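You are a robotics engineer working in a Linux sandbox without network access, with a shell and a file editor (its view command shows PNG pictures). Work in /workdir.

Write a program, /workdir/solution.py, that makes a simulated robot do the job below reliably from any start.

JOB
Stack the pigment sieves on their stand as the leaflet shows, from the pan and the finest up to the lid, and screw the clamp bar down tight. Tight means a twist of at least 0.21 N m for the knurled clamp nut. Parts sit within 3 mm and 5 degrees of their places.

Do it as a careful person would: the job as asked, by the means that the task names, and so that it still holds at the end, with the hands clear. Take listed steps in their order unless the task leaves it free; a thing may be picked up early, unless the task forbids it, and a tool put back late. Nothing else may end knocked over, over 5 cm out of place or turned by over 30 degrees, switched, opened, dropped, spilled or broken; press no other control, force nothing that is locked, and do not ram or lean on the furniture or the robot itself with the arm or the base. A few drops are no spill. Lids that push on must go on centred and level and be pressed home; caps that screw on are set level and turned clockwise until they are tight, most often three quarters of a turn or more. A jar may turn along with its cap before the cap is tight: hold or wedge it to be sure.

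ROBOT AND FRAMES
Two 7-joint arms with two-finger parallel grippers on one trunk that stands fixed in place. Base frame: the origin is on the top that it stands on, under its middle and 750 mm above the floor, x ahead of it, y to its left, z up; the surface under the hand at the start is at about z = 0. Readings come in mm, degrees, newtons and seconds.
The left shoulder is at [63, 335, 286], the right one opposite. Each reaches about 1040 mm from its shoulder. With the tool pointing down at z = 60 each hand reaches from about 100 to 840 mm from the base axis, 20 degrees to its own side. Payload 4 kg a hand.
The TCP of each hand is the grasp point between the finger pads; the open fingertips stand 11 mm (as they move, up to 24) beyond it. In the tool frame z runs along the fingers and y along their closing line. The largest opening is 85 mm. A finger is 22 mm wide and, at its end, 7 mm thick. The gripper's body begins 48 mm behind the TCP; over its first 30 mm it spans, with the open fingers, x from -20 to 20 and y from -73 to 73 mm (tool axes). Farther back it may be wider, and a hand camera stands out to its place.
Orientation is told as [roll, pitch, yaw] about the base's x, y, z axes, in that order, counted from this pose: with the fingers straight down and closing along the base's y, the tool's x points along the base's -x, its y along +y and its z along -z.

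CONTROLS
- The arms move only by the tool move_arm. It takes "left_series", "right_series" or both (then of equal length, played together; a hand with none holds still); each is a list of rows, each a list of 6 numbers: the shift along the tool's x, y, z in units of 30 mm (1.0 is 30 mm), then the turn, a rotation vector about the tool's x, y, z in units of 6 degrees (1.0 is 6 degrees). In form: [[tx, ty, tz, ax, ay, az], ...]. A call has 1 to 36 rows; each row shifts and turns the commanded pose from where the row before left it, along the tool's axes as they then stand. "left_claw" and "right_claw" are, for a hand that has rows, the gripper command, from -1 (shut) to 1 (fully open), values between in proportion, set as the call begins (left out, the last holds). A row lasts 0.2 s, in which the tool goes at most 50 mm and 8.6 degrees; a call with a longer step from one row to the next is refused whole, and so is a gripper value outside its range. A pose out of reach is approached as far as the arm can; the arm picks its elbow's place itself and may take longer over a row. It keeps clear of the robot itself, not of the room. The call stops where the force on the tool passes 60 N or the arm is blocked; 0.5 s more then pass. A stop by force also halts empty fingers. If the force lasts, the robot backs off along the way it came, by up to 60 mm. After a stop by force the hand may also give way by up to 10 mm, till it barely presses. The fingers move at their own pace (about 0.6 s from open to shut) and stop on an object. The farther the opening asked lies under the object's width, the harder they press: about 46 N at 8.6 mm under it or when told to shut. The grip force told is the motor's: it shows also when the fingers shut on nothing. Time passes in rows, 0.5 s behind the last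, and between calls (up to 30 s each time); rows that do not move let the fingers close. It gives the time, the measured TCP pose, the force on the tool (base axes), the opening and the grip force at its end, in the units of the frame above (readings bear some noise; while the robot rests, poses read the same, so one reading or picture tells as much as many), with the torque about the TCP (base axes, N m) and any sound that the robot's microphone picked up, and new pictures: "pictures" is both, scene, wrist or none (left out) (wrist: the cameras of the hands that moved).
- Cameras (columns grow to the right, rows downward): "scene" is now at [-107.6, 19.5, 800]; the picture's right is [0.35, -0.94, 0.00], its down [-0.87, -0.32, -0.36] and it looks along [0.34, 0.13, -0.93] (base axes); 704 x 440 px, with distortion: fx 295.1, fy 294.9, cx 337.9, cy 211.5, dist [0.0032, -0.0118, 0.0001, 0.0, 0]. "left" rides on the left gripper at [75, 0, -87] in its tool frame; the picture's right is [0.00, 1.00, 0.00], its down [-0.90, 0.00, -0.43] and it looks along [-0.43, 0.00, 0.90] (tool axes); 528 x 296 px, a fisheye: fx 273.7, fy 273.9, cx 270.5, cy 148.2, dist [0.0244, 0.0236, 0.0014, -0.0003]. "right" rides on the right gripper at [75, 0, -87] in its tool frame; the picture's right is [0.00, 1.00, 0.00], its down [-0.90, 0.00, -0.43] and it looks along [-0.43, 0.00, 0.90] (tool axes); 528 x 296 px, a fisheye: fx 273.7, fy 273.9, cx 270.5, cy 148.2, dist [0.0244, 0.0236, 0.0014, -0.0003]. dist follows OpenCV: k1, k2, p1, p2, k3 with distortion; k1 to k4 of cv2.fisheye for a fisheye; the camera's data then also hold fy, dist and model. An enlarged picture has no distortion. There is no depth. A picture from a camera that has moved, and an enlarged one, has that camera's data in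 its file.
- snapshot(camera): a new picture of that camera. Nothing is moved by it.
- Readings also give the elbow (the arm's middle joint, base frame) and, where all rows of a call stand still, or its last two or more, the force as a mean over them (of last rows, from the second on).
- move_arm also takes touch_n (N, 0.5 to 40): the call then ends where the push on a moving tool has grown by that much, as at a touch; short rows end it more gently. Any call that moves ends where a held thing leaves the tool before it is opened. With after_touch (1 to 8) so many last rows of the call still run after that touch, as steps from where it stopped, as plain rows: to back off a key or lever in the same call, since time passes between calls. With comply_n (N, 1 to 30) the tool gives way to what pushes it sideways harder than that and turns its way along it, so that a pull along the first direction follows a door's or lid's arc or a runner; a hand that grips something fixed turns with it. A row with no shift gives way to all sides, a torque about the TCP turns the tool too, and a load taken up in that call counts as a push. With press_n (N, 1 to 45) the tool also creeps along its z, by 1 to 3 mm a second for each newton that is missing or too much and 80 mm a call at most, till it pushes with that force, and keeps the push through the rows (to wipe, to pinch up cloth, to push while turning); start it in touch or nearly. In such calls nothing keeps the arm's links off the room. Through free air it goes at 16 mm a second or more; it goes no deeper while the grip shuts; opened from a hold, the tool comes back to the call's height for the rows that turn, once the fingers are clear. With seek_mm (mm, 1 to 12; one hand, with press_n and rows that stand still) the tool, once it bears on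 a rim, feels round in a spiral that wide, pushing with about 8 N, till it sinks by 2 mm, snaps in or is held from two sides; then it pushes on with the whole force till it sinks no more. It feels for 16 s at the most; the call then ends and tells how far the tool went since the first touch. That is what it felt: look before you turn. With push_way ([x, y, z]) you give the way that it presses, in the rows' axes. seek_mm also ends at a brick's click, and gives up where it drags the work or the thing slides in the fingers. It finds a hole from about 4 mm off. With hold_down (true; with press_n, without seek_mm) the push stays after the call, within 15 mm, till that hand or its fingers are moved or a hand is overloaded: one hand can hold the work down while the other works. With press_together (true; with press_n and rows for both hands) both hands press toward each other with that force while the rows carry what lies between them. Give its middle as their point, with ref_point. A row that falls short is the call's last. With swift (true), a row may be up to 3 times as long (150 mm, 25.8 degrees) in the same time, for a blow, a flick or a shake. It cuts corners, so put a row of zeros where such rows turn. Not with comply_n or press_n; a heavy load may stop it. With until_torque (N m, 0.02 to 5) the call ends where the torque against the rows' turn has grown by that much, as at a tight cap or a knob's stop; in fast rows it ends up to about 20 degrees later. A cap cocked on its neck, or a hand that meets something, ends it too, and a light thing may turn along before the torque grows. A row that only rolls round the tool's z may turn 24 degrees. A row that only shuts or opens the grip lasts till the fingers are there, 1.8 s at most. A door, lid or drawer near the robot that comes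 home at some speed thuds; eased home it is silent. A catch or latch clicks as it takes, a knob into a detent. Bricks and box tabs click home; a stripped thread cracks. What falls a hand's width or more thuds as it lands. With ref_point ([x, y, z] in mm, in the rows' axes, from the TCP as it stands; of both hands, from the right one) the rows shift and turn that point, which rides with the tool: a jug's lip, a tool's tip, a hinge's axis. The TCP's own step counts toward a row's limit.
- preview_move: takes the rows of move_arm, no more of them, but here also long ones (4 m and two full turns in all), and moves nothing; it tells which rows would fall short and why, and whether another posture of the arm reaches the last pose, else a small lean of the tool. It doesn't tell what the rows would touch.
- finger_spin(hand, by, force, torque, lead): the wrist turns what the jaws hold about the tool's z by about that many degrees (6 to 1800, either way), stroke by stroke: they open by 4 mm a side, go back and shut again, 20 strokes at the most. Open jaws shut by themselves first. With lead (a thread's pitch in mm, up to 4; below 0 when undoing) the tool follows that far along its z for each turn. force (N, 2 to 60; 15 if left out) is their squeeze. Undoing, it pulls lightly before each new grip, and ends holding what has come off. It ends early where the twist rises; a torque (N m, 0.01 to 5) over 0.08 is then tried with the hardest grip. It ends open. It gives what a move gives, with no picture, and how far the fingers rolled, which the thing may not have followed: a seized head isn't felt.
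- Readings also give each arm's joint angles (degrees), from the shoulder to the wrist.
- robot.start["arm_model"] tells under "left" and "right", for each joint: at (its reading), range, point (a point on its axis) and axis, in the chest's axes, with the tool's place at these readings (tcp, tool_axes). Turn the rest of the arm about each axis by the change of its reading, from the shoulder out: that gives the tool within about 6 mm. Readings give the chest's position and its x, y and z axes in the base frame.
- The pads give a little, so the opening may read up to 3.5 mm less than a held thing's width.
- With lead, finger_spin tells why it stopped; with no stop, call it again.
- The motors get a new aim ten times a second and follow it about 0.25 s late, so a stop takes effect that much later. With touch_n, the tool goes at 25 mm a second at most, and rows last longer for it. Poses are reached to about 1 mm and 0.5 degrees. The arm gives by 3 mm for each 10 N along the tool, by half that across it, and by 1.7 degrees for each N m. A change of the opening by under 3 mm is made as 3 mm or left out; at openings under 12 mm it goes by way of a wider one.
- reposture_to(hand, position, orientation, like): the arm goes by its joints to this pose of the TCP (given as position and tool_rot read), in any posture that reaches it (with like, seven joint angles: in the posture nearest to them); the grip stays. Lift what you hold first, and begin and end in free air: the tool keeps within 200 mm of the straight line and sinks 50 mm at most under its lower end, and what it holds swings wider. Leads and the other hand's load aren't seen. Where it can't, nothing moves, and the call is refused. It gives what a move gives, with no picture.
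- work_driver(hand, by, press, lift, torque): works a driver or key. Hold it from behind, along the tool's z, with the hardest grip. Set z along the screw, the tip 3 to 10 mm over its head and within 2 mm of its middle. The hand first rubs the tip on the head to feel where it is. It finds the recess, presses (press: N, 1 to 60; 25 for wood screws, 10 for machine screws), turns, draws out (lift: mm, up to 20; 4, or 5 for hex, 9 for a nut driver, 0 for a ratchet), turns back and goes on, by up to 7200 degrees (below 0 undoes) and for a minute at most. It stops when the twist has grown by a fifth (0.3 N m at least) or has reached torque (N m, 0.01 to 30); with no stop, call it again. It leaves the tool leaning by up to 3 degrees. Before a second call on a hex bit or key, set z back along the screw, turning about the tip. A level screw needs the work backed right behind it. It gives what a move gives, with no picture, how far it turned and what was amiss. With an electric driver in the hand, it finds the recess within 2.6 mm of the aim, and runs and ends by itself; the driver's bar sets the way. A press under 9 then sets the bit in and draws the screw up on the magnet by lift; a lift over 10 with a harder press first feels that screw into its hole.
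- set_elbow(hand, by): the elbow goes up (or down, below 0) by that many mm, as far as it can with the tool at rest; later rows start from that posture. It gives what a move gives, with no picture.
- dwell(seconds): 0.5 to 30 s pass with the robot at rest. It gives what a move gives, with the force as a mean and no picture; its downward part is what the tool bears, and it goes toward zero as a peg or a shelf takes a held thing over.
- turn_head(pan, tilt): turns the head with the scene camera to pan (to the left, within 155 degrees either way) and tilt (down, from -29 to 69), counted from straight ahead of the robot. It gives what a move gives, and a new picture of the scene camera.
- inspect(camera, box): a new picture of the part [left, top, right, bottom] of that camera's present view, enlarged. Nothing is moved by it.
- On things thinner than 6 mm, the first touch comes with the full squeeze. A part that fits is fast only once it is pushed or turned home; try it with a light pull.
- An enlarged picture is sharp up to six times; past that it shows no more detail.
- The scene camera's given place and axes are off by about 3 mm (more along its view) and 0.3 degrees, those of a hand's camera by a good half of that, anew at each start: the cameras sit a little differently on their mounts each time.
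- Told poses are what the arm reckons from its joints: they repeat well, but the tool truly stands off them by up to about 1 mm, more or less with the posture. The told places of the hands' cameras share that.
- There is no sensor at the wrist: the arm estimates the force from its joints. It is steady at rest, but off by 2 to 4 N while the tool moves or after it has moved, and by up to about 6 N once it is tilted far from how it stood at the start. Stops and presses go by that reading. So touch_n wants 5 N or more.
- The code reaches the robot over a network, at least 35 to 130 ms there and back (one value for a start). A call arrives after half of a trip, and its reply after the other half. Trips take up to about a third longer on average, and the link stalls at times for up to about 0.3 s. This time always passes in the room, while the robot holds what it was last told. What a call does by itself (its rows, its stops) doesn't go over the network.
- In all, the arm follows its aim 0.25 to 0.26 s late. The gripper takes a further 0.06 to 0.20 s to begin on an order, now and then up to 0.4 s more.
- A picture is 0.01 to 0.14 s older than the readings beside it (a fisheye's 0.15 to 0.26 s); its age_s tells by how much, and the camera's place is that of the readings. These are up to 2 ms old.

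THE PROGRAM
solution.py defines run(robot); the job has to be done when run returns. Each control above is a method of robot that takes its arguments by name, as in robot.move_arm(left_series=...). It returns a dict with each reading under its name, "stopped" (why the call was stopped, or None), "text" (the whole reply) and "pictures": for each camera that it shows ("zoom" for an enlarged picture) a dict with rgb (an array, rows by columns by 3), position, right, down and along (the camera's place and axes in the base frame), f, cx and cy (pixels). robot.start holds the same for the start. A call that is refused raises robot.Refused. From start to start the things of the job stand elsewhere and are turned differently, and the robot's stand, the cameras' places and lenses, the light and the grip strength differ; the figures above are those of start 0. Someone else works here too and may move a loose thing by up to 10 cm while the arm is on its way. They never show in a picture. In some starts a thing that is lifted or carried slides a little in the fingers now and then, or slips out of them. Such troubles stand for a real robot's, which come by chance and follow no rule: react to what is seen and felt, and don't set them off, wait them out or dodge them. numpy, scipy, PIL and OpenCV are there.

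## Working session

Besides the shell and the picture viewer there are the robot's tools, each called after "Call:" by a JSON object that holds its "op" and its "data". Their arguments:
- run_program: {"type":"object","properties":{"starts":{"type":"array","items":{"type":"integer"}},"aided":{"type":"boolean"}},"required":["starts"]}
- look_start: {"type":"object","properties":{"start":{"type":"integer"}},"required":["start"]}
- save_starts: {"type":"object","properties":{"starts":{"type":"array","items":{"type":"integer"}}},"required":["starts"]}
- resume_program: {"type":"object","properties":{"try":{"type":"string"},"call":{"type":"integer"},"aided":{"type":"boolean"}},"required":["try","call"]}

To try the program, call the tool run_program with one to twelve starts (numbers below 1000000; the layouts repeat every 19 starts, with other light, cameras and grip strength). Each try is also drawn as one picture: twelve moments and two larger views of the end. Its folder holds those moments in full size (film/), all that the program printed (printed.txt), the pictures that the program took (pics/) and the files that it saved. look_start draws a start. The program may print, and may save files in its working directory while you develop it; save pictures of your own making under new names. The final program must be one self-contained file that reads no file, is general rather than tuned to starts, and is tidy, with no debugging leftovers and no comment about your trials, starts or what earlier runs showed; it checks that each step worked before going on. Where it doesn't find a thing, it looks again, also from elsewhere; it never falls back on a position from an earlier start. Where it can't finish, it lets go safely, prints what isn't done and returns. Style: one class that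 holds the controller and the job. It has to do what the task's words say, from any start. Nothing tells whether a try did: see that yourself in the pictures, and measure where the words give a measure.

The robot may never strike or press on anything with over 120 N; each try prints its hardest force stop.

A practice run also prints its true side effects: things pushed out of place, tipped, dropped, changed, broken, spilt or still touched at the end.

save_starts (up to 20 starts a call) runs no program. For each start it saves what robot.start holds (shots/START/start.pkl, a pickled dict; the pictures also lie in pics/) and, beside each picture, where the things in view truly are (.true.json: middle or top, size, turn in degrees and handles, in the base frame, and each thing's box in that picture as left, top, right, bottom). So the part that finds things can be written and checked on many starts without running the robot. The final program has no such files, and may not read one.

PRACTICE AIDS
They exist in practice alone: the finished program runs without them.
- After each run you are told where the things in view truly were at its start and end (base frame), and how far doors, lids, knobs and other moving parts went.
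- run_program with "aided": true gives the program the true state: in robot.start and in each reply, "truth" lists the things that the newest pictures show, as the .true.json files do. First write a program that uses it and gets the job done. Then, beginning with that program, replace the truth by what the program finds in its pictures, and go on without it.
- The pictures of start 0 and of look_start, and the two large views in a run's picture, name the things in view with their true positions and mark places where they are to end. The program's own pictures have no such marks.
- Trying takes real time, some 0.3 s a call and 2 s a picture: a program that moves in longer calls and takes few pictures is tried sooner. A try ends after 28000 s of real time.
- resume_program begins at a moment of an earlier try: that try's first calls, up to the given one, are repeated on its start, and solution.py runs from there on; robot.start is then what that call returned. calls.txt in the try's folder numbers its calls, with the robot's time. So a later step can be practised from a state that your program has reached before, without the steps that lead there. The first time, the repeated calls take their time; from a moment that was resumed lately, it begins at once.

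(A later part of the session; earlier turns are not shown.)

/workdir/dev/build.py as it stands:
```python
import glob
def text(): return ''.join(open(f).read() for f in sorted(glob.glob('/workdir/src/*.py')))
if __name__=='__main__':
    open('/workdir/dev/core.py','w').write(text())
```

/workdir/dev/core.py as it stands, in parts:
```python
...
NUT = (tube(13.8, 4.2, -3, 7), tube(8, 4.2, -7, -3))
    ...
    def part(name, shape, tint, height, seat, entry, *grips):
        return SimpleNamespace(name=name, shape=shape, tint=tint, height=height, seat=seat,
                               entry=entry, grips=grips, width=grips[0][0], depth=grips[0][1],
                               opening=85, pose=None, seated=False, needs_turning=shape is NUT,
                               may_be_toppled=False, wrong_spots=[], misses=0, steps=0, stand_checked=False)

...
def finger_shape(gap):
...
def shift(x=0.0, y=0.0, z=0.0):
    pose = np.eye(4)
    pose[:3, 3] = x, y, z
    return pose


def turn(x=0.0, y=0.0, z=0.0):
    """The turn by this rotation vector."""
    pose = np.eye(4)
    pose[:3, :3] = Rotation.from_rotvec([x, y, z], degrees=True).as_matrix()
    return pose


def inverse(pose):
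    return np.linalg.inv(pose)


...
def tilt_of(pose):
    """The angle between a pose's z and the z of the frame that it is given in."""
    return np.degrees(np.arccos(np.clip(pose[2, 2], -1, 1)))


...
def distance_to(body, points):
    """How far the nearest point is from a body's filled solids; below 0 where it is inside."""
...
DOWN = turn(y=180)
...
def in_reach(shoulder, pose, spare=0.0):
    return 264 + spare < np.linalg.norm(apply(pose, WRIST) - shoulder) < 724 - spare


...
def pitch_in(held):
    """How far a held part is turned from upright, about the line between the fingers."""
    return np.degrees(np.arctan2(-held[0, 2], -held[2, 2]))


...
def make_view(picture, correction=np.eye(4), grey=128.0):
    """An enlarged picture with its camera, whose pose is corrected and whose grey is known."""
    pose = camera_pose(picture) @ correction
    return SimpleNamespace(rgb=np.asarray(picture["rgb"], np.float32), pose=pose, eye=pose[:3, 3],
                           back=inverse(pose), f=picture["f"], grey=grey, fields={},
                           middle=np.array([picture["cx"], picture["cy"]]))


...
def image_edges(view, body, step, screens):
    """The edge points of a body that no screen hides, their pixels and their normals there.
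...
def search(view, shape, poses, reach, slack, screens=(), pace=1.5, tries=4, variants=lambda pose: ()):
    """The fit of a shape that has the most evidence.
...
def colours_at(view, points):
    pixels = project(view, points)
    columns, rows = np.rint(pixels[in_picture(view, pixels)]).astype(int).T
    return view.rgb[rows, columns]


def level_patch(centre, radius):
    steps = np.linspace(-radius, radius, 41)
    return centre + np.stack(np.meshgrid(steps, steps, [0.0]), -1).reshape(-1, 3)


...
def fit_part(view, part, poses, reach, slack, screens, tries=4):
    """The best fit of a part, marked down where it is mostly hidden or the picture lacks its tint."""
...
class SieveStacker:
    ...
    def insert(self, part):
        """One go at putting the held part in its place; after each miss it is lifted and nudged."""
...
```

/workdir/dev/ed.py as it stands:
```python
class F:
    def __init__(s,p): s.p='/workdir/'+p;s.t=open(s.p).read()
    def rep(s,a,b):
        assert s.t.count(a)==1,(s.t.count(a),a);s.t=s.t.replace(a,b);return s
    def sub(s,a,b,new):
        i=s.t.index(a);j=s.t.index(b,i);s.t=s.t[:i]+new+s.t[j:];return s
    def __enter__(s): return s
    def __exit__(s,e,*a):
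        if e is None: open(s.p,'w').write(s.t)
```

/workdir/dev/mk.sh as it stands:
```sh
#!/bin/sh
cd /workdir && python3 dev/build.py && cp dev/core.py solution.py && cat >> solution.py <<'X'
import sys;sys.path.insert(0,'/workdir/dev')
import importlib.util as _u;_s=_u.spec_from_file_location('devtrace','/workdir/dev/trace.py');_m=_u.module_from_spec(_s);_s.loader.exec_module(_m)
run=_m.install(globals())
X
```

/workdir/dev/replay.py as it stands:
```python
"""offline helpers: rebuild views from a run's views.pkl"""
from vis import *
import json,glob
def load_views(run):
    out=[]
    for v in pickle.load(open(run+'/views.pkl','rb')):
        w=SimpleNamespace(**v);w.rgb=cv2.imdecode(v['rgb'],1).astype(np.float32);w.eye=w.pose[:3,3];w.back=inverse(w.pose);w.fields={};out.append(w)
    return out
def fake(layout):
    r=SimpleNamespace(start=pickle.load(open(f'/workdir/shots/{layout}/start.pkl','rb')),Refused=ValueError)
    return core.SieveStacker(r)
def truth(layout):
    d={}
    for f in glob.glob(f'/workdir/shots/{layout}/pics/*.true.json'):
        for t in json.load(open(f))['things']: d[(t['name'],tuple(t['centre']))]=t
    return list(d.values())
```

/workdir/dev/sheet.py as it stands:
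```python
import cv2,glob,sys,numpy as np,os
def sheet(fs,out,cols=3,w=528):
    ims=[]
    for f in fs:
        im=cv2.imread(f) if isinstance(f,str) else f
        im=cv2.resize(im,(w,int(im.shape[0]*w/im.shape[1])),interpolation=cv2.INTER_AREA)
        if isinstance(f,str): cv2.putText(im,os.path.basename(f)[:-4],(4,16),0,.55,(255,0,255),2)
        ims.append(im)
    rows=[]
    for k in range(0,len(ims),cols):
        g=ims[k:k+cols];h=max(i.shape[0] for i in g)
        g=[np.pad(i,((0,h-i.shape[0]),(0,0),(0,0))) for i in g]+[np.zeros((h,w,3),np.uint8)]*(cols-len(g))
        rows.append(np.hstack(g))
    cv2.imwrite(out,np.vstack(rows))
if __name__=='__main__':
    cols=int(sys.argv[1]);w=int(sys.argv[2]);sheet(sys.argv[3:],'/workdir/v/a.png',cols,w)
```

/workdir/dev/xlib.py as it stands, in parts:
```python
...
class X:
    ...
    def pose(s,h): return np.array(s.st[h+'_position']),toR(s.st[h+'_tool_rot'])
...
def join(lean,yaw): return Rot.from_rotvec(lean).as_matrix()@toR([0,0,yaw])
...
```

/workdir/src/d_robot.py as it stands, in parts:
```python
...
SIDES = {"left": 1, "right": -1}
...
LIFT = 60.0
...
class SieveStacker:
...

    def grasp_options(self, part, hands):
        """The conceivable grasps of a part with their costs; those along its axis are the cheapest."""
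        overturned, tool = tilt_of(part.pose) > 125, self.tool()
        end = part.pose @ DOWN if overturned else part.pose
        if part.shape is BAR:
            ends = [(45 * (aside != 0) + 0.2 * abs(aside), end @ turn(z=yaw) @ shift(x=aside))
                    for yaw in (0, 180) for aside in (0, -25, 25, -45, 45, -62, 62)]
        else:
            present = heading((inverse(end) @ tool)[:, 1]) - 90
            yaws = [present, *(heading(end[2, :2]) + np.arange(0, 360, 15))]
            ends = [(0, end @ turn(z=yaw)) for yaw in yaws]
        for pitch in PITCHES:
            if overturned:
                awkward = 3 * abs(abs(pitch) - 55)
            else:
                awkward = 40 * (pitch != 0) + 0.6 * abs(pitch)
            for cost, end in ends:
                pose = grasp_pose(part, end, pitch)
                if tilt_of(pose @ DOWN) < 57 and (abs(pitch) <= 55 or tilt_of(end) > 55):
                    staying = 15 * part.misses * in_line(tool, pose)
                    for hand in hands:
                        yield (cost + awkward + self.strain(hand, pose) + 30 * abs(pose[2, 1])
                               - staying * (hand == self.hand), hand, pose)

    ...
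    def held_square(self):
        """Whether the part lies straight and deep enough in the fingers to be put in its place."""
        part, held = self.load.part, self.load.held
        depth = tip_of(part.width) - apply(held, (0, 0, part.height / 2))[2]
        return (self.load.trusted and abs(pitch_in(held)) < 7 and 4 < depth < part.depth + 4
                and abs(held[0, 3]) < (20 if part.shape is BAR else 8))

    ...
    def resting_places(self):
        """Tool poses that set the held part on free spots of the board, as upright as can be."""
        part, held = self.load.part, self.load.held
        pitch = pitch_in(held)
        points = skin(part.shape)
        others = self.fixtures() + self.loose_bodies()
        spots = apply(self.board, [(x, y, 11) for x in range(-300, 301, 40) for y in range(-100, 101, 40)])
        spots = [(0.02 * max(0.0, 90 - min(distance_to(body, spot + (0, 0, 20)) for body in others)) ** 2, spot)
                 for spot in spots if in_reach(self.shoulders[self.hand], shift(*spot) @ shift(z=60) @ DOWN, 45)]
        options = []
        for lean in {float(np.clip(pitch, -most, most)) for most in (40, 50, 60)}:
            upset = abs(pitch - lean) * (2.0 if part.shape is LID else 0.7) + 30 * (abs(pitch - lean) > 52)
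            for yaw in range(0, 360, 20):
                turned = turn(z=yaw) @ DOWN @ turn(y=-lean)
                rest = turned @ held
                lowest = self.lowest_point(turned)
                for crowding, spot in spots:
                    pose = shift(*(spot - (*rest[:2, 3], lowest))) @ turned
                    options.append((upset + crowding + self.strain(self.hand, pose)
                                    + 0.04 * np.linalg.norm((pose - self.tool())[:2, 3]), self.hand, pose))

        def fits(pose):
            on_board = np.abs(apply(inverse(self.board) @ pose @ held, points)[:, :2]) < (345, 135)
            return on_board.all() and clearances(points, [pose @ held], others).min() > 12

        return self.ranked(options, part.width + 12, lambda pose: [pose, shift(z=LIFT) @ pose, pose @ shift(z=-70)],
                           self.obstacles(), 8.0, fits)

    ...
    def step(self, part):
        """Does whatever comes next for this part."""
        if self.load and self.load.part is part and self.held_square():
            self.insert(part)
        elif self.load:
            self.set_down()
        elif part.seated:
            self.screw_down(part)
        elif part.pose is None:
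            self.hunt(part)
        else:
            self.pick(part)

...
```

```bash
cd /workdir/dev && cat vis.py | head -30; cat > /tmp/t200.py <<'X'
import sys;sys.path.insert(0,'/workdir/dev')
from replay import *
from PIL import Image
def pic(n,run='026_start200'):
    d=json.load(open(f'/workdir/runs/{run}/pics/{n}_zoom.json'));d['rgb']=np.array(Image.open(f'/workdir/runs/{run}/pics/{n}_zoom.png').convert('RGB'));return d
j=fake(10);nut=j.parts[8]
g=make_view(pic(294));grey=np.median(g.rgb[:100].reshape(-1,3),0);print(grey)
v=make_view(pic(301),grey=grey)
tool=v.pose@inverse(j.mounts['left']);print(tool[:3,3])
held=inverse(tool)@shift(409,146,78)
print(held[:3,3])
scr=[(finger_shape(27.5),tool)]
for sl in ((6,2,4,.7,8,.7),):
    s,p=search(v,NUT,[tool@shift(*held[:3,3])@DOWN],5,sl,scr,tries=3)
    print(s,(inverse(tool)@p)[:3,3],pitch_in(inverse(tool)@p))
    print(fit_part(v,nut,[p],5,sl,scr,3).score)
    patch=level_patch(p[:3,3],10);c=colours_at(v,patch);print(cv2.cvtColor(np.float32([c/grey]),cv2.COLOR_RGB2HSV)[0].mean(0))
    im=np.ascontiguousarray(v.rgb[:,:,::-1].astype(np.uint8))
    for u in image_edges(v,(NUT,p),1.0,scr)[1]: cv2.circle(im,(int(u[0]),int(u[1])),2,(255,0,255),-1)
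    cv2.imwrite('/workdir/v/a.png',im)
X
OMP_NUM_THREADS=1 python3 /tmp/t200.py
```

```text
import sys,pickle,time;sys.path.insert(0,'/workdir/dev')
import build;open('/workdir/dev/core.py','w').write(build.text())
import core
from core import *
from sheet import sheet
np.set_printoptions(precision=2,suppress=True,linewidth=200)
def draw(view,bodies,screens=(),im=None,col=(255,0,255),up=1,step=2.0):
    if im is None:
        im=np.ascontiguousarray(view.rgb[:,:,::-1].astype(np.uint8))
        if up!=1: im=cv2.resize(im,None,fx=up,fy=up,interpolation=cv2.INTER_CUBIC)
    for b in bodies:
        _,px,_=image_edges(view,b,step,screens)
        for u in (px+.5)*up-.5:
            if abs(u).max()<5000: cv2.circle(im,(int(u[0]*16),int(u[1]*16)),16,col,-1,cv2.LINE_AA,4)
    return im
def label(im,s,y=22): cv2.putText(im,s,(5,y),0,.7,(0,0,0),4);cv2.putText(im,s,(5,y),0,.7,(255,255,255),1);return im
def shape_of(n): return core.PAN if 'pan' in n else core.LID if 'lid' in n else core.BAR if 'bar' in n else core.NUT if 'nut' in n else core.STAND if 'stand' in n else core.SIEVE
def tilts(*ts):
    return [np.eye(4)]+[turn(t*np.cos(a),t*np.sin(a)) for t in ts for a in np.linspace(0,2*np.pi,12,False)]
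[131. 124. 107.]
[408.88 146.14 101.15]
[ 0.16  0.06 23.15]
0.6612046712863223 [ 0.25  0.65 24.46] -0.22471368723442828
0.6581438599487031
[40.47  0.74  0.66]
```

View /workdir/v/a.png

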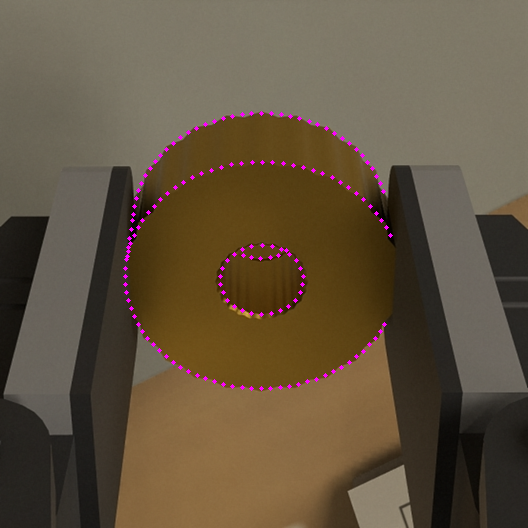

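```bash
cd /workdir/dev && python3 - <<'X'
from ed import F
with F('src/d_robot.py') as f:
    f.rep('''    def grasp_options(self, part, hands):
        """The conceivable grasps of a part with their costs; those along its axis are the cheapest."""
        overturned, tool = tilt_of(part.pose) > 125, self.tool()
''','''    def hands_for(self, part):
        """The hands that reach a part's place on the stand; any other can only pass the part on."""
        over = self.stand @ part.seat @ shift(z=LIFT + 26) @ DOWN
        return [hand for hand in SIDES if in_reach(self.shoulders[hand], over, 5)] or list(SIDES)

    def grasp_options(self, part, hands):
        """The conceivable grasps of a part with their costs; those along its axis are the cheapest."""
        overturned, tool, able = tilt_of(part.pose) > 125, self.tool(), self.hands_for(part)
''')
    f.rep('''                               - staying * (hand == self.hand), hand, pose)''','''                               + 120 * (hand not in able) - staying * (hand == self.hand), hand, pose)''')
    f.rep('''        spots = [(0.02 * max(0.0, 90 - min(distance_to(body, spot + (0, 0, 20)) for body in others)) ** 2, spot)
                 for spot in spots if in_reach(self.shoulders[self.hand], shift(*spot) @ shift(z=60) @ DOWN, 45)]
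''','''        able = self.hands_for(part)
        users = {self.hand} if self.hand in able else {self.hand, *able}
        spots = [(0.02 * max(0.0, 90 - min(distance_to(body, spot + (0, 0, 20)) for body in others)) ** 2, spot)
                 for spot in spots
                 if all(in_reach(self.shoulders[hand], shift(*spot) @ shift(z=60) @ DOWN, 45) for hand in users)]
''')
    f.rep('''        if self.load and self.load.part is part and self.held_square():
''','''        if self.load and self.load.part is part and self.hand in self.hands_for(part) and self.held_square():
''')
X
cd /workdir; sh dev/mk.sh; cat > /tmp/h.py <<'X'
import sys;sys.path.insert(0,'/workdir/dev')
from replay import *
for L in range(19):
    j=fake(L);t=[x for x in truth(L) if x['name']=='sieve stand']
    if not t: print(L,'none');continue
    c=t[0]['centre'];j.stand=shift(c[0],c[1])@turn(z=90)
    print(L,c[:2],[''.join(h[0] for h in j.hands_for(p)) for p in j.parts])
X
OMP_NUM_THREADS=1 python3 /tmp/h.py
```

```text
0 [330.0, 50.0] ['lr', 'lr', 'lr', 'lr', 'lr', 'lr', 'lr', 'lr', 'lr', 'lr']
1 [330.0, -50.0] ['lr', 'lr', 'lr', 'lr', 'lr', 'lr', 'lr', 'lr', 'lr', 'lr']
2 [520.0, 0.0] ['lr', 'lr', 'lr', 'lr', 'lr', 'lr', 'lr', 'lr', 'lr', 'lr']
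3 [330.0, 150.0] ['lr', 'lr', 'lr', 'lr', 'lr', 'lr', 'lr', 'lr', 'lr', 'lr']
4 [330.0, 50.0] ['lr', 'lr', 'lr', 'lr', 'lr', 'lr', 'lr', 'lr', 'lr', 'lr']
5 [520.0, 0.0] ['lr', 'lr', 'lr', 'lr', 'lr', 'lr', 'lr', 'lr', 'lr', 'lr']
6 [520.0, 0.0] ['lr', 'lr', 'lr', 'lr', 'lr', 'lr', 'lr', 'lr', 'lr', 'lr']
7 [330.0, 150.0] ['lr', 'lr', 'lr', 'lr', 'lr', 'lr', 'lr', 'lr', 'lr', 'lr']
8 [330.0, 150.0] ['lr', 'lr', 'lr', 'lr', 'lr', 'lr', 'lr', 'lr', 'lr', 'lr']
9 [520.0, 0.0] ['lr', 'lr', 'lr', 'lr', 'lr', 'lr', 'lr', 'lr', 'lr', 'lr']
10 [520.0, -100.0] ['lr', 'lr', 'lr', 'lr', 'lr', 'lr', 'lr', 'lr', 'r', 'lr']
11 [520.0, 100.0] ['lr', 'lr', 'lr', 'lr', 'lr', 'lr', 'lr', 'lr', 'lr', 'l']
12 [520.0, -50.0] ['lr', 'lr', 'lr', 'lr', 'lr', 'lr', 'lr', 'lr', 'lr', 'lr']
13 [280.0, 100.0] ['lr', 'lr', 'lr', 'lr', 'lr', 'lr', 'lr', 'lr', 'lr', 'lr']
14 [330.0, 50.0] ['lr', 'lr', 'lr', 'lr', 'lr', 'lr', 'lr', 'lr', 'lr', 'lr']
15 [520.0, -50.0] ['lr', 'lr', 'lr', 'lr', 'lr', 'lr', 'lr', 'lr', 'lr', 'lr']
16 [330.0, -50.0] ['lr', 'lr', 'lr', 'lr', 'lr', 'lr', 'lr', 'lr', 'lr', 'lr']
17 [520.0, -50.0] ['lr', 'lr', 'lr', 'lr', 'lr', 'lr', 'lr', 'lr', 'lr', 'lr']
18 [330.0, 50.0] ['lr', 'lr', 'lr', 'lr', 'lr', 'lr', 'lr', 'lr', 'lr', 'lr']
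```

Call:
{"op": "run_program", "data": {"starts": [219,223,224,225,226,214,209,210,211,212]}}

```text
start 219: the program ran to its end; ended at 848 s after 348 calls; force stops 0; side effects: none; picture: runs/027_start219/film.png
truly, at the start (base frame, mm): steel pan middle [400.0, -105.0, 27.0], turned 104.0 degrees; blue test sieve middle [601.0, -416.0, 25.0], turned -141.0 degrees; green test sieve middle [667.0, 222.0, 21.0], turned -55.0 degrees; yellow test sieve middle [450.0, -239.0, 25.0], turned 146.0 degrees; orange test sieve middle [615.0, 108.0, 25.0], turned -36.0 degrees; red test sieve middle [598.0, -270.0, 25.0], turned -67.0 degrees; sieve lid middle [461.0, -470.0, 19.0], turned 163.0 degrees; clamp bar middle [663.0, -52.0, 15.0], turned -70.0 degrees; knurled clamp nut middle [553.0, 272.0, 9.0], turned -70.0 degrees; knurled clamp nut middle [409.0, 146.0, 18.0], turned 126.0 degrees; sieve stand middle [520.0, -100.0, 110.0], turned 90.0 degrees; pigment sieves leaflet middle [219.0, -27.0, 133.0], turned 92.0 degrees; pigment sieves work board middle [505.0, -100.0, 5.0], turned 90.0 degrees
truly, at the end (base frame, mm): steel pan middle [520.0, -99.0, 41.0], turned 102.0 degrees; blue test sieve middle [520.0, -100.0, 65.0], turned -83.0 degrees; green test sieve middle [520.0, -100.0, 86.0], turned -114.0 degrees; yellow test sieve middle [519.0, -100.0, 108.0], turned 158.0 degrees; orange test sieve middle [520.0, -100.0, 130.0], turned -59.0 degrees; red test sieve middle [520.0, -99.0, 152.0], turned -38.0 degrees; sieve lid middle [520.0, -100.0, 171.0], turned -83.0 degrees; clamp bar middle [520.0, -100.0, 190.0], turned -90.0 degrees; knurled clamp nut middle [520.0, -40.0, 203.0], turned 142.0 degrees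; knurled clamp nut middle [520.0, -160.0, 203.0], turned 78.0 degrees; wet room sliding door middle [290.0, 723.0, 311.0], slid to 1060.0 (shut 0.0, open 1060.0)
truly, parts that move: wet room sliding door slides from 0 (shut) to 1060 (open) mm: 1060 at the start, 1060 to 1060 on the way, 1060 at the end
The sieves are stacked and both clamp nuts are tight.

start 223: the program ran to its end; ended at 890 s after 385 calls; force stops 0; side effects: none; picture: runs/027_start223/film.png
truly, at the start (base frame, mm): steel pan middle [458.0, -91.0, 27.0], turned 82.0 degrees; blue test sieve middle [175.0, 350.0, 20.0], turned -156.0 degrees; green test sieve middle [183.0, -82.0, 21.0], turned -70.0 degrees; yellow test sieve middle [467.0, 172.0, 25.0], turned 160.0 degrees; orange test sieve middle [440.0, -284.0, 25.0], turned 162.0 degrees; red test sieve middle [425.0, 328.0, 25.0], turned -42.0 degrees; sieve lid middle [186.0, 190.0, 19.0], turned -16.0 degrees; clamp bar middle [184.0, 90.0, 15.0], turned 174.0 degrees; knurled clamp nut middle [261.0, -284.0, 18.0], turned 179.0 degrees; knurled clamp nut middle [514.0, -229.0, 7.0], turned -26.0 degrees; pigment sieves leaflet middle [644.0, 124.0, 133.0], turned -94.0 degrees; sieve stand middle [330.0, 50.0, 110.0], turned -90.0 degrees; pigment sieves work board middle [345.0, 50.0, 5.0], turned -90.0 degrees; wet room sliding door middle [560.0, -773.0, 311.0], slid to 1060.0 (shut 0.0, open 1060.0)
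truly, at the end (base frame, mm): steel pan middle [331.0, 50.0, 41.0], turned 82.0 degrees; blue test sieve middle [331.0, 50.0, 65.0], turned -167.0 degrees; green test sieve middle [330.0, 50.0, 86.0], turned -44.0 degrees; yellow test sieve middle [330.0, 50.0, 108.0], turned 134.0 degrees; orange test sieve middle [330.0, 50.0, 130.0], turned -146.0 degrees; red test sieve middle [330.0, 50.0, 152.0], turned -88.0 degrees; sieve lid middle [330.0, 50.0, 171.0], turned -31.0 degrees; clamp bar middle [330.0, 49.0, 190.0], turned 90.0 degrees; knurled clamp nut middle [330.0, -10.0, 203.0], turned -160.0 degrees; knurled clamp nut middle [330.0, 110.0, 203.0], turned 16.0 degrees; wet room sliding door middle [560.0, -773.0, 311.0], slid to 1060.0 (shut 0.0, open 1060.0)
truly, parts that move: wet room sliding door slides from 0 (shut) to 1060 (open) mm: 1060 at the start, 1060 to 1060 on the way, 1060 at the end
The sieves are stacked and both clamp nuts are tight.

start 224: the program ran to its end; ended at 1009 s after 522 calls; force stops 0; side effects: none; picture: runs/027_start224/film.png
truly, at the start (base frame, mm): steel pan middle [516.0, 141.0, 27.0], turned 176.0 degrees; blue test sieve middle [688.0, -279.0, 14.0], turned -22.0 degrees; green test sieve middle [628.0, 203.0, 25.0], turned 107.0 degrees; yellow test sieve middle [421.0, -27.0, 25.0], turned -12.0 degrees; orange test sieve middle [513.0, 290.0, 25.0], turned 113.0 degrees; red test sieve middle [440.0, -420.0, 22.0], turned 167.0 degrees; sieve lid middle [537.0, -247.0, 22.0], turned -87.0 degrees; clamp bar middle [651.0, -32.0, 17.0], turned 126.0 degrees; knurled clamp nut middle [369.0, 221.0, 18.0], turned 74.0 degrees; knurled clamp nut middle [397.0, 293.0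, 18.0], turned 27.0 degrees; sieve stand middle [520.0, -50.0, 110.0], turned 90.0 degrees; pigment sieves work board middle [505.0, -50.0, 5.0], turned 90.0 degrees; pigment sieves leaflet middle [208.0, 10.0, 133.0], turned 96.0 degrees
truly, at the end (base frame, mm): steel pan middle [517.0, -8.0, 42.0], turned 172.0 degrees; blue test sieve middle [517.0, -6.0, 66.0], turned 22.0 degrees; green test sieve middle [517.0, -4.0, 88.0], turned 78.0 degrees; yellow test sieve middle [517.0, -2.0, 110.0], turned -12.0 degrees; orange test sieve middle [517.0, 0.0, 131.0], turned 80.0 degrees; red test sieve middle [518.0, 2.0, 153.0], turned -73.0 degrees; sieve lid middle [518.0, 4.0, 172.0], turned -72.0 degrees; clamp bar middle [517.0, -8.0, 190.0], turned -92.0 degrees; knurled clamp nut middle [514.0, -68.0, 203.0], turned 26.0 degrees; knurled clamp nut middle [519.0, 52.0, 204.0], turned 0.0 degrees; wet room sliding door middle [290.0, 773.0, 311.0], slid to 1060.0 (shut 0.0, open 1060.0)
truly, parts that move: wet room sliding door slides from 0 (shut) to 1060 (open) mm: 1060 at the start, 1060 to 1060 on the way, 1060 at the end
Stopped: the second clamp nut was not found.
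Not done: second clamp nut.

start 225: the program ran to its end; ended at 866 s after 380 calls; force stops 0; side effects: none; picture: runs/027_start225/film.png
truly, at the start (base frame, mm): steel pan middle [337.0, -193.0, 27.0], turned -85.0 degrees; blue test sieve middle [241.0, 205.0, 25.0], turned 31.0 degrees; green test sieve middle [299.0, -352.0, 25.0], turned 169.0 degrees; yellow test sieve middle [450.0, -133.0, 25.0], turned 145.0 degrees; orange test sieve middle [183.0, -342.0, 21.0], turned -126.0 degrees; red test sieve middle [418.0, 218.0, 25.0], turned 2.0 degrees; sieve lid middle [342.0, 306.0, 22.0], turned 45.0 degrees; clamp bar middle [299.0, 67.0, 17.0], turned 178.0 degrees; knurled clamp nut middle [215.0, -159.0, 18.0], turned -33.0 degrees; knurled clamp nut middle [368.0, -301.0, 18.0], turned -179.0 degrees; pigment sieves leaflet middle [633.0, -8.0, 133.0], turned -86.0 degrees; sieve stand middle [330.0, -50.0, 110.0], turned -90.0 degrees; pigment sieves work board middle [345.0, -50.0, 5.0], turned -90.0 degrees
truly, at the end (base frame, mm): steel pan middle [330.0, -50.0, 41.0], turned -84.0 degrees; blue test sieve middle [330.0, -50.0, 65.0], turned -7.0 degrees; green test sieve middle [330.0, -50.0, 86.0], turned -145.0 degrees; yellow test sieve middle [331.0, -50.0, 108.0], turned 166.0 degrees; orange test sieve middle [331.0, -50.0, 130.0], turned -110.0 degrees; red test sieve middle [331.0, -51.0, 152.0], turned -41.0 degrees; sieve lid middle [331.0, -51.0, 171.0], turned -7.0 degrees; clamp bar middle [331.0, -51.0, 190.0], turned 90.0 degrees; knurled clamp nut middle [330.0, 10.0, 203.0], turned -20.0 degrees; knurled clamp nut middle [330.0, -110.0, 203.0], turned -156.0 degrees; folded blue t-shirt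 middle [523.0, 699.0, 31.0], turned -89.0 degrees
The sieves are stacked and both clamp nuts are tight.

start 226: the program ran to its end; ended at 835 s after 324 calls; force stops 0; side effects: none; picture: runs/027_start226/film.png
truly, at the start (base frame, mm): steel pan middle [465.0, 110.0, 27.0], turned -107.0 degrees; blue test sieve middle [693.0, -259.0, 14.0], turned 93.0 degrees; green test sieve middle [562.0, 89.0, 25.0], turned -177.0 degrees; yellow test sieve middle [397.0, -236.0, 25.0], turned -9.0 degrees; orange test sieve middle [490.0, 294.0, 25.0], turned 103.0 degrees; red test sieve middle [472.0, -417.0, 23.0], turned -124.0 degrees; sieve lid middle [620.0, -231.0, 22.0], turned 84.0 degrees; clamp bar middle [620.0, -50.0, 17.0], turned 90.0 degrees; knurled clamp nut middle [423.0, 320.0, 10.0], turned -71.0 degrees; knurled clamp nut middle [627.0, 76.0, 18.0], turned 99.0 degrees; sieve stand middle [520.0, -50.0, 110.0], turned 90.0 degrees; pigment sieves work board middle [505.0, -50.0, 5.0], turned 90.0 degrees; pigment sieves leaflet middle [203.0, 11.0, 133.0], turned 95.0 degrees
truly, at the end (base frame, mm): steel pan middle [520.0, -50.0, 41.0], turned -105.0 degrees; blue test sieve middle [520.0, -50.0, 65.0], turned 135.0 degrees; green test sieve middle [521.0, -50.0, 86.0], turned -164.0 degrees; yellow test sieve middle [521.0, -50.0, 108.0], turned 17.0 degrees; orange test sieve middle [520.0, -51.0, 130.0], turned 62.0 degrees; red test sieve middle [520.0, -51.0, 152.0], turned 1.0 degrees; sieve lid middle [520.0, -51.0, 171.0], turned 112.0 degrees; clamp bar middle [520.0, -50.0, 190.0], turned 90.0 degrees; knurled clamp nut middle [520.0, 10.0, 203.0], turned 146.0 degrees; knurled clamp nut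 middle [520.0, -110.0, 203.0], turned 67.0 degrees; wet room sliding door middle [290.0, 773.0, 311.0], slid to 1060.0 (shut 0.0, open 1060.0)
truly, parts that move: wet room sliding door slides from 0 (shut) to 1060 (open) mm: 1060 at the start, 1060 to 1060 on the way, 1060 at the end
The sieves are stacked and both clamp nuts are tight.

start 214: the program ran to its end; ended at 822 s after 333 calls; force stops 0; side effects: none; picture: runs/027_start214/film.png
truly, at the start (base frame, mm): steel pan middle [398.0, 186.0, 27.0], turned -37.0 degrees; blue test sieve middle [560.0, -296.0, 25.0], turned 85.0 degrees; green test sieve middle [430.0, 369.0, 22.0], turned 97.0 degrees; yellow test sieve middle [492.0, -197.0, 25.0], turned -36.0 degrees; orange test sieve middle [598.0, 142.0, 25.0], turned -34.0 degrees; red test sieve middle [663.0, -144.0, 22.0], turned -14.0 degrees; sieve lid middle [376.0, -303.0, 22.0], turned 36.0 degrees; clamp bar middle [645.0, -9.0, 17.0], turned 96.0 degrees; knurled clamp nut middle [644.0, 240.0, 18.0], turned 54.0 degrees; knurled clamp nut middle [575.0, 368.0, 12.0], turned 103.0 degrees; pigment sieves leaflet middle [222.0, 8.0, 133.0], turned 85.0 degrees; sieve stand middle [520.0, 0.0, 110.0], turned 90.0 degrees; pigment sieves work board middle [505.0, 0.0, 5.0], turned 90.0 degrees
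truly, at the end (base frame, mm): steel pan middle [521.0, 0.0, 41.0], turned -40.0 degrees; blue test sieve middle [521.0, 0.0, 65.0], turned 122.0 degrees; green test sieve middle [521.0, 0.0, 86.0], turned -36.0 degrees; yellow test sieve middle [521.0, 0.0, 108.0], turned -11.0 degrees; orange test sieve middle [520.0, 0.0, 130.0], turned -61.0 degrees; red test sieve middle [520.0, 0.0, 152.0], turned 27.0 degrees; sieve lid middle [520.0, 0.0, 171.0], turned 69.0 degrees; clamp bar middle [520.0, 0.0, 190.0], turned 90.0 degrees; knurled clamp nut middle [520.0, -60.0, 203.0], turned 15.0 degrees; knurled clamp nut middle [521.0, 60.0, 203.0], turned -33.0 degrees
The sieves are stacked and both clamp nuts are tight.

start 209: the program ran to its end; ended at 962 s after 445 calls; force stops 0; side effects: none; picture: runs/027_start209/film.png
truly, at the start (base frame, mm): steel pan middle [440.0, -171.0, 27.0], turned -32.0 degrees; blue test sieve middle [299.0, 348.0, 25.0], turned 178.0 degrees; green test sieve middle [478.0, -305.0, 25.0], turned 174.0 degrees; yellow test sieve middle [333.0, 192.0, 25.0], turned 13.0 degrees; orange test sieve middle [259.0, -199.0, 25.0], turned -46.0 degrees; red test sieve middle [446.0, 295.0, 25.0], turned 177.0 degrees; sieve lid middle [234.0, 247.0, 22.0], turned -26.0 degrees; clamp bar middle [187.0, 92.0, 15.0], turned 140.0 degrees; knurled clamp nut middle [186.0, -254.0, 12.0], turned 93.0 degrees; knurled clamp nut middle [249.0, -306.0, 18.0], turned 135.0 degrees; pigment sieves leaflet middle [657.0, 17.0, 133.0], turned -103.0 degrees; sieve stand middle [330.0, 50.0, 110.0], turned -90.0 degrees; pigment sieves work board middle [345.0, 50.0, 5.0], turned -90.0 degrees; wet room sliding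 door middle [559.0, -773.0, 311.0], slid to 1060.0 (shut 0.0, open 1060.0)
truly, at the end (base frame, mm): steel pan middle [331.0, 50.0, 41.0], turned -37.0 degrees; blue test sieve middle [331.0, 50.0, 65.0], turned 131.0 degrees; green test sieve middle [331.0, 50.0, 86.0], turned -137.0 degrees; yellow test sieve middle [331.0, 50.0, 108.0], turned -3.0 degrees; orange test sieve middle [330.0, 50.0, 130.0], turned -25.0 degrees; red test sieve middle [331.0, 50.0, 152.0], turned 127.0 degrees; sieve lid middle [331.0, 49.0, 171.0], turned -39.0 degrees; clamp bar middle [331.0, 49.0, 190.0], turned 90.0 degrees; knurled clamp nut middle [330.0, 110.0, 203.0], turned 94.0 degrees; knurled clamp nut middle [330.0, -10.0, 203.0], turned 154.0 degrees; wet room sliding door middle [559.0, -773.0, 311.0], slid to 1060.0 (shut 0.0, open 1060.0)
truly, parts that move: wet room sliding door slides from 0 (shut) to 1060 (open) mm: 1060 at the start, 1060 to 1060 on the way, 1060 at the end
The sieves are stacked and both clamp nuts are tight.

start 210: the program ran to its end; ended at 1007 s after 467 calls; force stops 0; side effects: none; picture: runs/027_start210/film.png
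truly, at the start (base frame, mm): steel pan middle [441.0, -119.0, 27.0], turned -50.0 degrees; blue test sieve middle [222.0, 236.0, 25.0], turned 108.0 degrees; green test sieve middle [205.0, -256.0, 25.0], turned 8.0 degrees; yellow test sieve middle [451.0, 45.0, 25.0], turned 102.0 degrees; orange test sieve middle [506.0, -372.0, 21.0], turned -177.0 degrees; red test sieve middle [209.0, 76.0, 25.0], turned -36.0 degrees; sieve lid middle [309.0, 309.0, 22.0], turned -1.0 degrees; clamp bar middle [206.0, -129.0, 17.0], turned -63.0 degrees; knurled clamp nut middle [373.0, -389.0, 18.0], turned -116.0 degrees; knurled clamp nut middle [361.0, -303.0, 18.0], turned -29.0 degrees; pigment sieves leaflet middle [652.0, 13.0, 133.0], turned -100.0 degrees; sieve stand middle [330.0, -50.0, 110.0], turned -90.0 degrees; pigment sieves work board middle [345.0, -50.0, 5.0], turned -90.0 degrees; wet room sliding door middle [560.0, -873.0, 311.0], slid to 1060.0 (shut 0.0, open 1060.0)
truly, at the end (base frame, mm): steel pan middle [330.0, -50.0, 41.0], turned -53.0 degrees; blue test sieve middle [330.0, -51.0, 65.0], turned 74.0 degrees; green test sieve middle [331.0, -50.0, 86.0], turned 12.0 degrees; yellow test sieve middle [331.0, -51.0, 108.0], turned 85.0 degrees; orange test sieve middle [331.0, -51.0, 130.0], turned -132.0 degrees; red test sieve middle [331.0, -50.0, 152.0], turned -24.0 degrees; sieve lid middle [331.0, -50.0, 171.0], turned -28.0 degrees; clamp bar middle [330.0, -51.0, 190.0], turned -90.0 degrees; knurled clamp nut middle [330.0, 10.0, 203.0], turned -69.0 degrees; knurled clamp nut middle [330.0, -110.0, 203.0], turned -3.0 degrees; folded blue t-shirt middle [523.0, 699.0, 31.0], turned -89.0 degrees
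truly, parts that move: wet room sliding door slides from 0 (shut) to 1060 (open) mm: 1060 at the start, 1060 to 1060 on the way, 1060 at the end
The sieves are stacked and both clamp nuts are tight.

start 211: the program ran to its end; ended at 1079 s after 443 calls; force stops 0; side effects: none; picture: runs/027_start211/film.png
truly, at the start (base frame, mm): steel pan middle [387.0, 191.0, 27.0], turned 138.0 degrees; blue test sieve middle [599.0, -251.0, 25.0], turned 1.0 degrees; green test sieve middle [413.0, 343.0, 25.0], turned 39.0 degrees; yellow test sieve middle [397.0, 74.0, 25.0], turned -55.0 degrees; orange test sieve middle [663.0, -91.0, 22.0], turned 91.0 degrees; red test sieve middle [594.0, -180.0, 25.0], turned -82.0 degrees; sieve lid middle [509.0, -367.0, 20.0], turned -169.0 degrees; clamp bar middle [602.0, 1.0, 17.0], turned -89.0 degrees; knurled clamp nut middle [494.0, 353.0, 18.0], turned -162.0 degrees; knurled clamp nut middle [596.0, 274.0, 18.0], turned -126.0 degrees; sieve stand middle [520.0, 0.0, 110.0], turned 90.0 degrees; pigment sieves work board middle [505.0, 0.0, 5.0], turned 90.0 degrees; pigment sieves leaflet middle [198.0, -54.0, 133.0], turned 88.0 degrees
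truly, at the end (base frame, mm): steel pan middle [520.0, 0.0, 41.0], turned 134.0 degrees; blue test sieve middle [520.0, 0.0, 65.0], turned -13.0 degrees; green test sieve middle [520.0, 0.0, 86.0], turned -5.0 degrees; yellow test sieve middle [520.0, 0.0, 108.0], turned -54.0 degrees; orange test sieve middle [520.0, 0.0, 130.0], turned 134.0 degrees; red test sieve middle [520.0, 0.0, 152.0], turned -60.0 degrees; sieve lid middle [521.0, 0.0, 171.0], turned -42.0 degrees; clamp bar middle [520.0, 0.0, 190.0], turned -90.0 degrees; knurled clamp nut middle [520.0, 60.0, 203.0], turned 159.0 degrees; knurled clamp nut middle [520.0, -60.0, 203.0], turned 172.0 degrees
The sieves are stacked and both clamp nuts are tight.

start 212: the program ran to its end; ended at 935 s after 397 calls; force stops 0; side effects: none; picture: runs/027_start212/film.png
truly, at the start (base frame, mm): steel pan middle [361.0, 8.0, 27.0], turned -97.0 degrees; blue test sieve middle [231.0, 469.0, 25.0], turned 72.0 degrees; green test sieve middle [321.0, -121.0, 25.0], turned 30.0 degrees; yellow test sieve middle [444.0, 248.0, 25.0], turned 10.0 degrees; orange test sieve middle [210.0, -31.0, 25.0], turned -149.0 degrees; red test sieve middle [364.0, 499.0, 25.0], turned -81.0 degrees; sieve lid middle [182.0, 307.0, 18.0], turned 70.0 degrees; clamp bar middle [185.0, 116.0, 15.0], turned -10.0 degrees; knurled clamp nut middle [419.0, -225.0, 7.0], turned -63.0 degrees; knurled clamp nut middle [184.0, -100.0, 10.0], turned -12.0 degrees; sieve stand middle [330.0, 150.0, 110.0], turned -90.0 degrees; pigment sieves leaflet middle [638.0, 167.0, 133.0], turned -95.0 degrees; pigment sieves work board middle [345.0, 150.0, 5.0], turned -90.0 degrees
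truly, at the end (base frame, mm): steel pan middle [330.0, 150.0, 41.0], turned -78.0 degrees; blue test sieve middle [330.0, 150.0, 65.0], turned -16.0 degrees; green test sieve middle [330.0, 150.0, 86.0], turned 39.0 degrees; yellow test sieve middle [330.0, 150.0, 108.0], turned -17.0 degrees; orange test sieve middle [330.0, 150.0, 130.0], turned -151.0 degrees; red test sieve middle [329.0, 150.0, 152.0], turned -143.0 degrees; sieve lid middle [330.0, 150.0, 171.0], turned 20.0 degrees; clamp bar middle [331.0, 150.0, 190.0], turned -90.0 degrees; knurled clamp nut middle [330.0, 210.0, 203.0], turned -99.0 degrees; knurled clamp nut middle [330.0, 90.0, 203.0], turned 2.0 degrees; wet room sliding door middle [559.0, -673.0, 311.0], slid to 1060.0 (shut 0.0, open 1060.0); pigment sieves leaflet middle [638.0, 167.0, 133.0], turned -95.0 degrees
truly, parts that move: wet room sliding door slides from 0 (shut) to 1060 (open) mm: 1060 at the start, 1060 to 1060 on the way, 1060 at the end
The sieves are stacked and both clamp nuts are tight.
```

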